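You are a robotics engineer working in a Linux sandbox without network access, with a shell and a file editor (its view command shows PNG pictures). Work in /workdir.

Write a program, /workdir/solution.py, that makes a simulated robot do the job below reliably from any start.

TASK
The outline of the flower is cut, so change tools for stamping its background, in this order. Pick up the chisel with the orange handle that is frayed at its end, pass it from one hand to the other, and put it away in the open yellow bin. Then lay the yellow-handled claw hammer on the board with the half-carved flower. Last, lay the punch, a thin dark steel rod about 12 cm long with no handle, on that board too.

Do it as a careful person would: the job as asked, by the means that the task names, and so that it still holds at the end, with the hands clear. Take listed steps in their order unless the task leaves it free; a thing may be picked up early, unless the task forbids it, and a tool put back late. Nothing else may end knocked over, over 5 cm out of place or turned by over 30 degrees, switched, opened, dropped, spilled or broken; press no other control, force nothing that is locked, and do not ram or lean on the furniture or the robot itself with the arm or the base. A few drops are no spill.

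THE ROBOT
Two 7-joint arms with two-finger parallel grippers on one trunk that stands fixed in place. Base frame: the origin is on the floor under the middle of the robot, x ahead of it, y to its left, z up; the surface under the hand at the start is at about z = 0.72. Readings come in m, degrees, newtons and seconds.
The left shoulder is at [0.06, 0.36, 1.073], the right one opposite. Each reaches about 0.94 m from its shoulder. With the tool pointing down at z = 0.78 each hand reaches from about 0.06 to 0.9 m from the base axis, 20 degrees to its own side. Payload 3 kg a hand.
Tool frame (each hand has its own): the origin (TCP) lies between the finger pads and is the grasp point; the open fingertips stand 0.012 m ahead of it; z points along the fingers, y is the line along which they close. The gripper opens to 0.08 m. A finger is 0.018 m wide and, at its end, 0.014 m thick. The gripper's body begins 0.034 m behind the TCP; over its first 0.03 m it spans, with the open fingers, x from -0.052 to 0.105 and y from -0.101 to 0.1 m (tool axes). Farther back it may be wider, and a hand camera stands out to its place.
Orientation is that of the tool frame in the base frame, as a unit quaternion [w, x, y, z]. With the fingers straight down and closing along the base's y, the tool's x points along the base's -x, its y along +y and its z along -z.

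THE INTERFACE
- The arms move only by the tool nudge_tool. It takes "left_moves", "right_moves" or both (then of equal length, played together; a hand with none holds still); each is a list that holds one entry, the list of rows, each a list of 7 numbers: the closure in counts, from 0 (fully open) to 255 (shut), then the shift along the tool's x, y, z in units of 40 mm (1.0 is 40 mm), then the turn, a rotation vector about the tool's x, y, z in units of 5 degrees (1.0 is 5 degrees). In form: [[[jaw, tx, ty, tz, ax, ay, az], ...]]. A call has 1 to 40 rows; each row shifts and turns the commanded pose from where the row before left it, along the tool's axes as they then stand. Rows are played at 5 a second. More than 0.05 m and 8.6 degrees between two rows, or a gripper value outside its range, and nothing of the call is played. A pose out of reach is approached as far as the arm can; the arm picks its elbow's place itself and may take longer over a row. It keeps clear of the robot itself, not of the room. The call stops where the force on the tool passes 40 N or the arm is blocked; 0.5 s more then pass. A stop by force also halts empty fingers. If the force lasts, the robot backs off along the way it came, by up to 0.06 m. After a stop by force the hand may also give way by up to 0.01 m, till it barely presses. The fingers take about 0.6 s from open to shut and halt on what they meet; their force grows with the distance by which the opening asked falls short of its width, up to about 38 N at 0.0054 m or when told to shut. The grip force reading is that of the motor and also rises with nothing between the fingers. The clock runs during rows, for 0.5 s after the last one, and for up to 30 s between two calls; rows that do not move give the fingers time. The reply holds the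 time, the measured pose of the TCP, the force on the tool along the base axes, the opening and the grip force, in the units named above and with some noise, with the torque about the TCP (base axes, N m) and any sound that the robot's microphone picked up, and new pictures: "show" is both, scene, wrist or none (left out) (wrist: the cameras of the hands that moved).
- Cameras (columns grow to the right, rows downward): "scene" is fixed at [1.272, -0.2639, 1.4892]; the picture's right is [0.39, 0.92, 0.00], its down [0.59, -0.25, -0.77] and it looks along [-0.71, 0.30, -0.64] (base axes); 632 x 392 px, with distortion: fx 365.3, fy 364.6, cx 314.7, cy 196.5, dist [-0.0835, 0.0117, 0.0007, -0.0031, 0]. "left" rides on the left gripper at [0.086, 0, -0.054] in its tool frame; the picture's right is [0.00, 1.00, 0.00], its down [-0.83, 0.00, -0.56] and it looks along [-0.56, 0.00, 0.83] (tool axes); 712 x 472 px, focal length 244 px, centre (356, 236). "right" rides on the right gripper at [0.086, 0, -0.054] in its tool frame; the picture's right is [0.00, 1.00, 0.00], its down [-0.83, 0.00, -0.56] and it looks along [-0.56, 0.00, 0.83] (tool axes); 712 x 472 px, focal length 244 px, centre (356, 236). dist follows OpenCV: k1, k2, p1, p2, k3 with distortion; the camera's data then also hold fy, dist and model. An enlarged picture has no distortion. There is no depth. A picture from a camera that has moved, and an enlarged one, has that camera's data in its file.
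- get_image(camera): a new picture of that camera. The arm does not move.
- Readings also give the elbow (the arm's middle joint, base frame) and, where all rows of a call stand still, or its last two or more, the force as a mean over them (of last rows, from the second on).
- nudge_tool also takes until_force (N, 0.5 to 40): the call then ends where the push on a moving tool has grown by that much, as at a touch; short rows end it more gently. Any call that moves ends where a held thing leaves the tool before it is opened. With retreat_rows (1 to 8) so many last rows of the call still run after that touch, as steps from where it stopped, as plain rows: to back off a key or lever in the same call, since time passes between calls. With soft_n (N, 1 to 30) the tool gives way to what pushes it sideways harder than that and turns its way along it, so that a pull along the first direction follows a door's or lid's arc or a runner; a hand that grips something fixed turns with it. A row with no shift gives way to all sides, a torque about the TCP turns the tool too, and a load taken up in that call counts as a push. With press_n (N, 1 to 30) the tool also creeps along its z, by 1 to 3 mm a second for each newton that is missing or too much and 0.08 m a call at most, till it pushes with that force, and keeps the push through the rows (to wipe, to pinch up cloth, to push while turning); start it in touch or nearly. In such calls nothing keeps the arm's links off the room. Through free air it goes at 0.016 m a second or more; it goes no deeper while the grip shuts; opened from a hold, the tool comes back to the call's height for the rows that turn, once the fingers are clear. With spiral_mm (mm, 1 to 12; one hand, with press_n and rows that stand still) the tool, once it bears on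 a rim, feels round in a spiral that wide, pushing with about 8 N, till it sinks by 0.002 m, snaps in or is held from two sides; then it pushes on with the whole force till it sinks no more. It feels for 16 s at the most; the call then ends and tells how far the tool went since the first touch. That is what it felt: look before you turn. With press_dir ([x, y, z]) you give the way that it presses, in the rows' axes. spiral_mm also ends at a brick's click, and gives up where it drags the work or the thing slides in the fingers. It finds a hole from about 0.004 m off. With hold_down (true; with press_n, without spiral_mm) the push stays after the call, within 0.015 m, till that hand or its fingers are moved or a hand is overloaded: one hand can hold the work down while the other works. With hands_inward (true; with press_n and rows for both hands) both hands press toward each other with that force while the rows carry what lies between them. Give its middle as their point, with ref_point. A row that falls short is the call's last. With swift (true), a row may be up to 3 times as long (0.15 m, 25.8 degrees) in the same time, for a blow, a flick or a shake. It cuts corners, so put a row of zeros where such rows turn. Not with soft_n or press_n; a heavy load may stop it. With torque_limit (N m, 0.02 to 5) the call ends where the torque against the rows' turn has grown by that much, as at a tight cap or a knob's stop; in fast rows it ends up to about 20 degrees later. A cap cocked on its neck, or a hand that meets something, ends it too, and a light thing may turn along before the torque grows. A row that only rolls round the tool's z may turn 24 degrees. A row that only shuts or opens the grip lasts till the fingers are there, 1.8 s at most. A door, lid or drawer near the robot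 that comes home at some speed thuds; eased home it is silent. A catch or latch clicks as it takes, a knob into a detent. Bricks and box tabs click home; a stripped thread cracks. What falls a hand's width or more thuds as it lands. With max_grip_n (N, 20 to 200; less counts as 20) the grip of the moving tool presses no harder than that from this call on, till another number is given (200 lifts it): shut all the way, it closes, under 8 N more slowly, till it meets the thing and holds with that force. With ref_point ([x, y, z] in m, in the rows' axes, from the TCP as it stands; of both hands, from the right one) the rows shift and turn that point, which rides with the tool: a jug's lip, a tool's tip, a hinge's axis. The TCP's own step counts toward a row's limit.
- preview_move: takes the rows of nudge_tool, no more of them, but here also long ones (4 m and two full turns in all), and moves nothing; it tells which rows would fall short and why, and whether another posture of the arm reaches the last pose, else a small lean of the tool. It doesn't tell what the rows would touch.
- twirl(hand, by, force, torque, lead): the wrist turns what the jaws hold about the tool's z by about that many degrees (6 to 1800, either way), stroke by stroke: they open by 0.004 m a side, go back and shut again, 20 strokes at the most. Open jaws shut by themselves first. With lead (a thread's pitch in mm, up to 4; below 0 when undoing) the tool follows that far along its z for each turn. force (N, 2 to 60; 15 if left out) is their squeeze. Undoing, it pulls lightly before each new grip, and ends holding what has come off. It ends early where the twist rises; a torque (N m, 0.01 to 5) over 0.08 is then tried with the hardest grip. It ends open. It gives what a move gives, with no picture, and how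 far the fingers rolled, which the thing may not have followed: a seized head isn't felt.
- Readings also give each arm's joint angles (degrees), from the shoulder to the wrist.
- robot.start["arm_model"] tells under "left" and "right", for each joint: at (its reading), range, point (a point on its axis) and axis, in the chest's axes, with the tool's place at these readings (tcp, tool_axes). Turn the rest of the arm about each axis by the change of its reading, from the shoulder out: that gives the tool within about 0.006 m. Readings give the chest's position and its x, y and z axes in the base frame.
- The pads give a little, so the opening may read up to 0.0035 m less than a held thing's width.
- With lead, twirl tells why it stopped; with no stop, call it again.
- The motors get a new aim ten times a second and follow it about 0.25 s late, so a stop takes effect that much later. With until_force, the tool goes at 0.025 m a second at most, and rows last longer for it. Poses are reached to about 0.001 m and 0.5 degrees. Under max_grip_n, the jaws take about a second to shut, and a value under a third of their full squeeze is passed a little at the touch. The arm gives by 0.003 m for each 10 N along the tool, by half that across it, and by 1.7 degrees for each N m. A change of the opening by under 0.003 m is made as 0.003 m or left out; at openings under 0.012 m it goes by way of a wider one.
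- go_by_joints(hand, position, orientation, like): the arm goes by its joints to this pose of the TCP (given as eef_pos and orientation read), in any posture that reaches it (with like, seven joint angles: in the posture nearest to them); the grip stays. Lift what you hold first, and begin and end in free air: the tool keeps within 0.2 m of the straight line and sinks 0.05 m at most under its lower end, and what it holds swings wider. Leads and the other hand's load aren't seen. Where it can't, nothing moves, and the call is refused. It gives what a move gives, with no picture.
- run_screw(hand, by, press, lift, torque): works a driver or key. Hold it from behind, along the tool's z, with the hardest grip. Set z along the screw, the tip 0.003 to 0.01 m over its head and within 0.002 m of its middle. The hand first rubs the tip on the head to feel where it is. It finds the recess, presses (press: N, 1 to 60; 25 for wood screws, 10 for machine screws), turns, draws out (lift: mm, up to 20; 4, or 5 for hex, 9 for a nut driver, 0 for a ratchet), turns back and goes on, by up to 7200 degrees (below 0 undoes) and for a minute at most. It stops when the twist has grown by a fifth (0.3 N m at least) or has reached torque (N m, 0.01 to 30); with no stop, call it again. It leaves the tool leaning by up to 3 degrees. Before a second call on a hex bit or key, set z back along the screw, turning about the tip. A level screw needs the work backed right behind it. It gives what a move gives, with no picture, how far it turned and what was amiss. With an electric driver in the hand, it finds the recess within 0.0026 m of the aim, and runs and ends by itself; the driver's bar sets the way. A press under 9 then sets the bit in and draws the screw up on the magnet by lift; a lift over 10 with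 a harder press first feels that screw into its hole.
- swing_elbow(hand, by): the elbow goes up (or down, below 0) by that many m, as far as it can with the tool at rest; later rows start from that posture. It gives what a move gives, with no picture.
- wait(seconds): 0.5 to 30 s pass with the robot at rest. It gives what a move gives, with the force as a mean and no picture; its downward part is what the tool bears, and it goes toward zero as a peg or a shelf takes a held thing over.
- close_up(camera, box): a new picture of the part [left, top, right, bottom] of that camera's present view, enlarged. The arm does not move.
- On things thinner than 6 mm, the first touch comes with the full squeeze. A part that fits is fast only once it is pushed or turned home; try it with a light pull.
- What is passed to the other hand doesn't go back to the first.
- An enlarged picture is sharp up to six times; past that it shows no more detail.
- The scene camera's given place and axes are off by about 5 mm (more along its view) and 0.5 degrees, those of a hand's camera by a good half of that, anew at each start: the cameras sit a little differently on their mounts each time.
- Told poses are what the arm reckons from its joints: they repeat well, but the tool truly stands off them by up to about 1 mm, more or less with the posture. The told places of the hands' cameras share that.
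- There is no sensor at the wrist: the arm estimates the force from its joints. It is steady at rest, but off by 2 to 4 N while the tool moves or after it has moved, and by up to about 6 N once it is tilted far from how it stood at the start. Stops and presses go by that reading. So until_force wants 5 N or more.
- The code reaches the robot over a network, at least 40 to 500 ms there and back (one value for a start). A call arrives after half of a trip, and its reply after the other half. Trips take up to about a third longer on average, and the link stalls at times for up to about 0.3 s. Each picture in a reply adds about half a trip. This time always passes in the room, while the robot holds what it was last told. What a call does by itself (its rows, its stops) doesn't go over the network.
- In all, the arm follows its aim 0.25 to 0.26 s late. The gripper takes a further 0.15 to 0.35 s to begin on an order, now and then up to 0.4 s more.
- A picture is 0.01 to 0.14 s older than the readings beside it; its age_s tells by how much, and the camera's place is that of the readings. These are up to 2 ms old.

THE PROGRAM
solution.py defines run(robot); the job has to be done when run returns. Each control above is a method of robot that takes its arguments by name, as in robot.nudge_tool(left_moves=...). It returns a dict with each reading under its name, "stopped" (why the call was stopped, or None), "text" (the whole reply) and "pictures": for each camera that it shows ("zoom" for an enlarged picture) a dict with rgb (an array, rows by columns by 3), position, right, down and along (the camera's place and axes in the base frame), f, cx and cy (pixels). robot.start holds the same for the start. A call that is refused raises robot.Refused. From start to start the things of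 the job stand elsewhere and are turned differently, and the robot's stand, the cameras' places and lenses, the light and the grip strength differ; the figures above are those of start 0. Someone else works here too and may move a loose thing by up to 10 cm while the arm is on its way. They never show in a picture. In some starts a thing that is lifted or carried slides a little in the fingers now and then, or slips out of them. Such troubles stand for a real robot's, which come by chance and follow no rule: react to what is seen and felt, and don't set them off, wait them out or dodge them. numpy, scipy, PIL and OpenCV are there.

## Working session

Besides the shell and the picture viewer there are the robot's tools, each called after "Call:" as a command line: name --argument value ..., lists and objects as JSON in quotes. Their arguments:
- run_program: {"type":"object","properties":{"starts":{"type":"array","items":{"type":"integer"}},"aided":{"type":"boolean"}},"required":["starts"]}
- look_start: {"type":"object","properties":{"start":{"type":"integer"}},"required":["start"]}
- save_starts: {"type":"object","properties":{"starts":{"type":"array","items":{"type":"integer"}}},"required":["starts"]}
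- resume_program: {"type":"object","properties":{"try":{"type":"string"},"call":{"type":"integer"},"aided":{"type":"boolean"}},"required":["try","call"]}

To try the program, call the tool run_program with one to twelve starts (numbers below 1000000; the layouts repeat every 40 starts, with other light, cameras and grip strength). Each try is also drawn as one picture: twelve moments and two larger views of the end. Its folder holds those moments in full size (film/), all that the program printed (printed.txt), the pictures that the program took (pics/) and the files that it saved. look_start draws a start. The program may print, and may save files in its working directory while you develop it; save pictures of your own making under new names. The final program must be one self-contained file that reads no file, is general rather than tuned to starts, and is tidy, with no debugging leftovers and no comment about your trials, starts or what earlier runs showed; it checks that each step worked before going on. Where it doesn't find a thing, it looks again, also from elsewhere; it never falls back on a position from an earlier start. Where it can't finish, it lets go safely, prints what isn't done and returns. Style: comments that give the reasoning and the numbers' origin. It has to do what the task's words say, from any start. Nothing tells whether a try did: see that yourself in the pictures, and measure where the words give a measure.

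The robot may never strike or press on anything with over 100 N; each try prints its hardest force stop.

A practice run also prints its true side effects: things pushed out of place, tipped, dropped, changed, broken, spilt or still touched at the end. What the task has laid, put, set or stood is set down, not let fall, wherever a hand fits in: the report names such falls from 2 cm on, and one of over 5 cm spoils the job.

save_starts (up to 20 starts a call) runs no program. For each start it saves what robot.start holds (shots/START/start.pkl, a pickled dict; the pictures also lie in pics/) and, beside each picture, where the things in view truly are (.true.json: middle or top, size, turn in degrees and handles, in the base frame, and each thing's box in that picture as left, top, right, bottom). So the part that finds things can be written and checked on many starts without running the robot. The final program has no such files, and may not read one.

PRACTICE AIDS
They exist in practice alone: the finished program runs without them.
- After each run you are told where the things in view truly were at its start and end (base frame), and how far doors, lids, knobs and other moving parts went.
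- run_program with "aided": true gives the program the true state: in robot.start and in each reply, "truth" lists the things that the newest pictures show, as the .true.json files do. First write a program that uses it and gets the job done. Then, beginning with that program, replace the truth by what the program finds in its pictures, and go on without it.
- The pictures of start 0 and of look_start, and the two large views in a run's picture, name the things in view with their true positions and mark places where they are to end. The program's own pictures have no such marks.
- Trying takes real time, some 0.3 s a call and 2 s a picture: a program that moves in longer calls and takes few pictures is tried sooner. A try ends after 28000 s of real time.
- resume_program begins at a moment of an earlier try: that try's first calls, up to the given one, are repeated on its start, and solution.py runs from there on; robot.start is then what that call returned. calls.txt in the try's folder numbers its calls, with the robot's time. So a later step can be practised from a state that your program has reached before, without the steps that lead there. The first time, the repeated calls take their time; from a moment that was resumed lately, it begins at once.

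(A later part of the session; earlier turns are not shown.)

```bash
cd /workdir && for d in runs/006* runs/014* runs/015*; do echo "== $d"; grep -E "MOVED|again|slid" $d/printed.txt | cut -c1-170 | head -14; done
```

```text
== runs/006_start0
   MOVED wood chip [0.52, 0.445, 0.721] -161.0 -> [0.41, 0.455, 0.721] -105.0 0
   MOVED wood chip [0.41, 0.455, 0.721] -105.0 -> [0.595, 0.69, 0.721] 95.0 0
   MOVED wood chip [0.595, 0.69, 0.721] 95.0 -> [0.52, 0.445, 0.721] -161.0 0
   MOVED wood chip [0.52, 0.445, 0.721] -161.0 -> [0.41, 0.455, 0.721] -105.0 0
   MOVED wood chip [0.41, 0.455, 0.721] -105.0 -> [0.595, 0.69, 0.721] 95.0 0
   MOVED flat chisel with the frayed handle [0.502, 0.313, 0.927] 16.0 -> [0.506, 0.34, 0.736] 10.0 167
   MOVED wood chip [0.595, 0.69, 0.721] 95.0 -> [0.52, 0.445, 0.721] -161.0 0
   MOVED wood chip [0.52, 0.445, 0.721] -161.0 -> [0.41, 0.455, 0.721] -105.0 0
   MOVED claw hammer [0.443, -0.183, 0.813] -179.0 -> [0.444, -0.184, 0.752] -178.0 1
   MOVED matting punch [0.511, -0.152, 0.804] 92.0 -> [0.513, -0.152, 0.743] 92.0 0
== runs/006_start1
   MOVED flat chisel with the frayed handle [0.531, 0.208, 0.924] -122.0 -> [0.528, 0.2, 0.736] -123.0 5
   MOVED claw hammer [0.516, -0.27, 0.842] 174.0 -> [0.518, -0.261, 0.752] 174.0 1
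   MOVED wood chip [0.57, 0.345, 0.721] -161.0 -> [0.96, 0.585, 0.721] 102.0 0
again: the punch slipped out of the left hand
again: the punch slipped out of the left hand
   MOVED matting punch [0.948, 0.223, 0.793] -15.0 -> [0.703, 0.124, 0.725] 126.0 90
   MOVED wood chip [0.96, 0.585, 0.721] 102.0 -> [0.57, 0.345, 0.721] -161.0 0
   MOVED wood chip [0.57, 0.345, 0.721] -161.0 -> [0.96, 0.585, 0.721] 102.0 0
   MOVED matting punch [0.46, -0.256, 0.804] 84.0 -> [0.46, -0.257, 0.743] 84.0 90
== runs/006_start2
   MOVED flat chisel with the frayed handle [0.472, 0.277, 0.927] -155.0 -> [0.466, 0.27, 0.736] -156.0 6
   MOVED wood chip [0.52, 0.395, 0.721] -161.0 -> [0.41, 0.405, 0.721] -105.0 0
   MOVED wood chip [0.41, 0.405, 0.721] -105.0 -> [0.595, 0.64, 0.721] 95.0 0
   MOVED claw hammer [0.469, -0.296, 0.855] -7.0 -> [0.464, -0.314, 0.752] -6.0 1
   MOVED wood chip [0.595, 0.64, 0.721] 95.0 -> [0.52, 0.395, 0.721] -161.0 0
   MOVED wood chip [0.52, 0.395, 0.721] -161.0 -> [0.41, 0.405, 0.721] -105.0 0
again: the punch slipped out of the left hand
   MOVED matting punch [0.788, 0.265, 0.725] 19.0 -> [0.78, 0.275, 0.725] 28.0 0
   MOVED wood chip [0.41, 0.405, 0.721] -105.0 -> [0.52, 0.395, 0.721] -161.0 0
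   MOVED wood chip [0.52, 0.395, 0.721] -161.0 -> [0.41, 0.405, 0.721] -105.0 0
   MOVED wood chip [0.41, 0.405, 0.721] -105.0 -> [0.52, 0.395, 0.721] -161.0 0
   MOVED wood chip [0.52, 0.395, 0.721] -161.0 -> [0.41, 0.405, 0.721] -105.0 0
   MOVED matting punch [0.394, -0.319, 0.8] 83.0 -> [0.395, -0.32, 0.743] 84.0 0
== runs/014_start10
   MOVED offcut bin [0.58, 0.268, 0.783] -111.0 -> [0.6, 0.335, 0.782] -122.0 0
again: the chisel slipped out of the left hand 53.8
   MOVED flat chisel with the frayed handle [0.598, 0.266, 0.907] -4.0 -> [0.621, 0.339, 0.736] 122.0 8
   MOVED offcut bin [0.6, 0.335, 0.782] -122.0 -> [0.615, 0.343, 0.782] -119.0 0
again: no hand can take the chisel 59.1
again: no hand can take the chisel 64.1
again: no hand can take the chisel 68.7
again: no hand can take the chisel 73.2
again: no hand can take the chisel 77.7
again: the punch slipped out of the left hand 167.4
   MOVED matting punch [0.499, -0.14, 0.789] -75.0 -> [0.474, -0.062, 0.743] -75.0 0
again: nothing bears the tool 217.6
again: nothing bears the tool 228.8
again: the left hand did not arrive: out of reach 233.5
== runs/014_start12
   MOVED offcut bin [0.613, 0.271, 0.783] 98.0 -> [0.604, 0.355, 0.782] 73.0 0
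again: the chisel met something on its way into the bin 48.2
   MOVED offcut bin [0.604, 0.355, 0.782] 73.0 -> [0.62, 0.399, 0.782] 56.0 0
   MOVED pencil [0.557, 0.534, 0.724] 97.0 -> [0.566, 0.581, 0.724] 118.0 68
   MOVED gouge [0.746, 0.407, 0.732] 170.0 -> [0.749, 0.415, 0.732] 150.0 4
again: the left hand did not arrive: stopped in row 4 (left hand): the force on the tool passed its limit at 76 N (the readings are from after the stop); the commanded po
again: the left hand did not arrive: stopped in row 3 (left hand): the force on the tool passed its limit at 58 N (the readings are from after the stop); the commanded po
again: the left hand did not arrive: stopped in row 3 (left hand): the force on the tool passed its limit at 55 N (the readings are from after the stop); the commanded po
again: the chisel met something on its way into the bin 64.8
again: the chisel met something on its way into the bin 74.0
   MOVED offcut bin [0.62, 0.399, 0.782] 56.0 -> [0.618, 0.374, 0.782] 46.0 0
   MOVED flat chisel with the frayed handle [0.745, 0.127, 0.876] -61.0 -> [0.629, 0.005, 0.748] 1.0 175
   MOVED flat chisel with the frayed handle [0.628, 0.005, 0.748] 2.0 -> [0.615, 0.001, 0.768] 7.0 136
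   MOVED flat chisel with the frayed handle [0.615, 0.001, 0.768] 7.0 -> [0.481, -0.061, 0.784] -88.0 152
== runs/014_start13
   MOVED flat chisel with the frayed handle [0.648, 0.266, 0.777] 16.0 -> [0.657, 0.274, 0.736] 13.0 8
== runs/014_start3
   MOVED offcut bin [0.516, 0.235, 0.783] -34.0 -> [0.46, 0.294, 0.783] -68.0 0
again: the chisel met something on its way into the bin 59.4
   MOVED offcut bin [0.46, 0.294, 0.783] -68.0 -> [0.435, 0.363, 0.783] -87.0 0
   MOVED flat chisel with the frayed handle [0.433, 0.364, 0.84] 13.0 -> [0.444, 0.341, 0.736] 19.0 158
== runs/014_start4
   MOVED flat chisel with the frayed handle [0.411, 0.269, 0.778] 6.0 -> [0.42, 0.306, 0.736] -3.0 161
== runs/014_start7
again: the chisel slipped out of the right hand 20.1
again: the blade was missed 54.4
again: the blade was missed 69.4
again: the blade was missed 83.7
again: the blade was missed 97.8
again: the blade was missed 112.8
   MOVED flat chisel with the frayed handle [0.73, 0.027, 0.914] 149.0 -> [0.68, -0.028, 0.758] -162.0 60
again: the fingers came down on something by the hammer 130.7
   MOVED flat chisel with the frayed handle [0.68, -0.028, 0.758] -162.0 -> [0.689, -0.003, 0.747] -149.0 174
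again: the fingers came down on something by the hammer 142.5
again: the fingers came down on something by the hammer 154.4
again: the fingers came down on something by the hammer 166.4
again: the fingers came down on something by the hammer 178.2
again: the fingers came down on something by the hammer 190.1
== runs/015_start0
slid True 1.0755285551056204e-16 0.0033
   MOVED flat chisel with the frayed handle [0.509, 0.321, 0.778] -158.0 -> [0.508, 0.305, 0.736] -163.0 156
== runs/015_start10
slid True 0.0019000000000001203 0.0034
   MOVED flat chisel with the frayed handle [0.582, 0.266, 0.776] -36.0 -> [0.588, 0.261, 0.737] -36.0 90
== runs/015_start12
slid True 0.0012000000000000864 0.0032
   MOVED flat chisel with the frayed handle [0.609, 0.274, 0.776] 173.0 -> [0.604, 0.259, 0.736] 167.0 169
== runs/015_start3
again: the chisel slipped out of the right hand 22.5
   MOVED flat chisel with the frayed handle [0.729, -0.325, 0.734] 101.0 -> [0.716, -0.329, 0.734] 100.0 49
slid True 0.00030000000000018553 0.0034
   MOVED flat chisel with the frayed handle [0.517, 0.235, 0.777] 41.0 -> [0.51, 0.253, 0.736] 35.0 174
again: the fingers missed the punch 169.6
   MOVED matting punch [0.866, 0.311, 0.725] 29.0 -> [0.801, 0.32, 0.725] 29.0 0
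```

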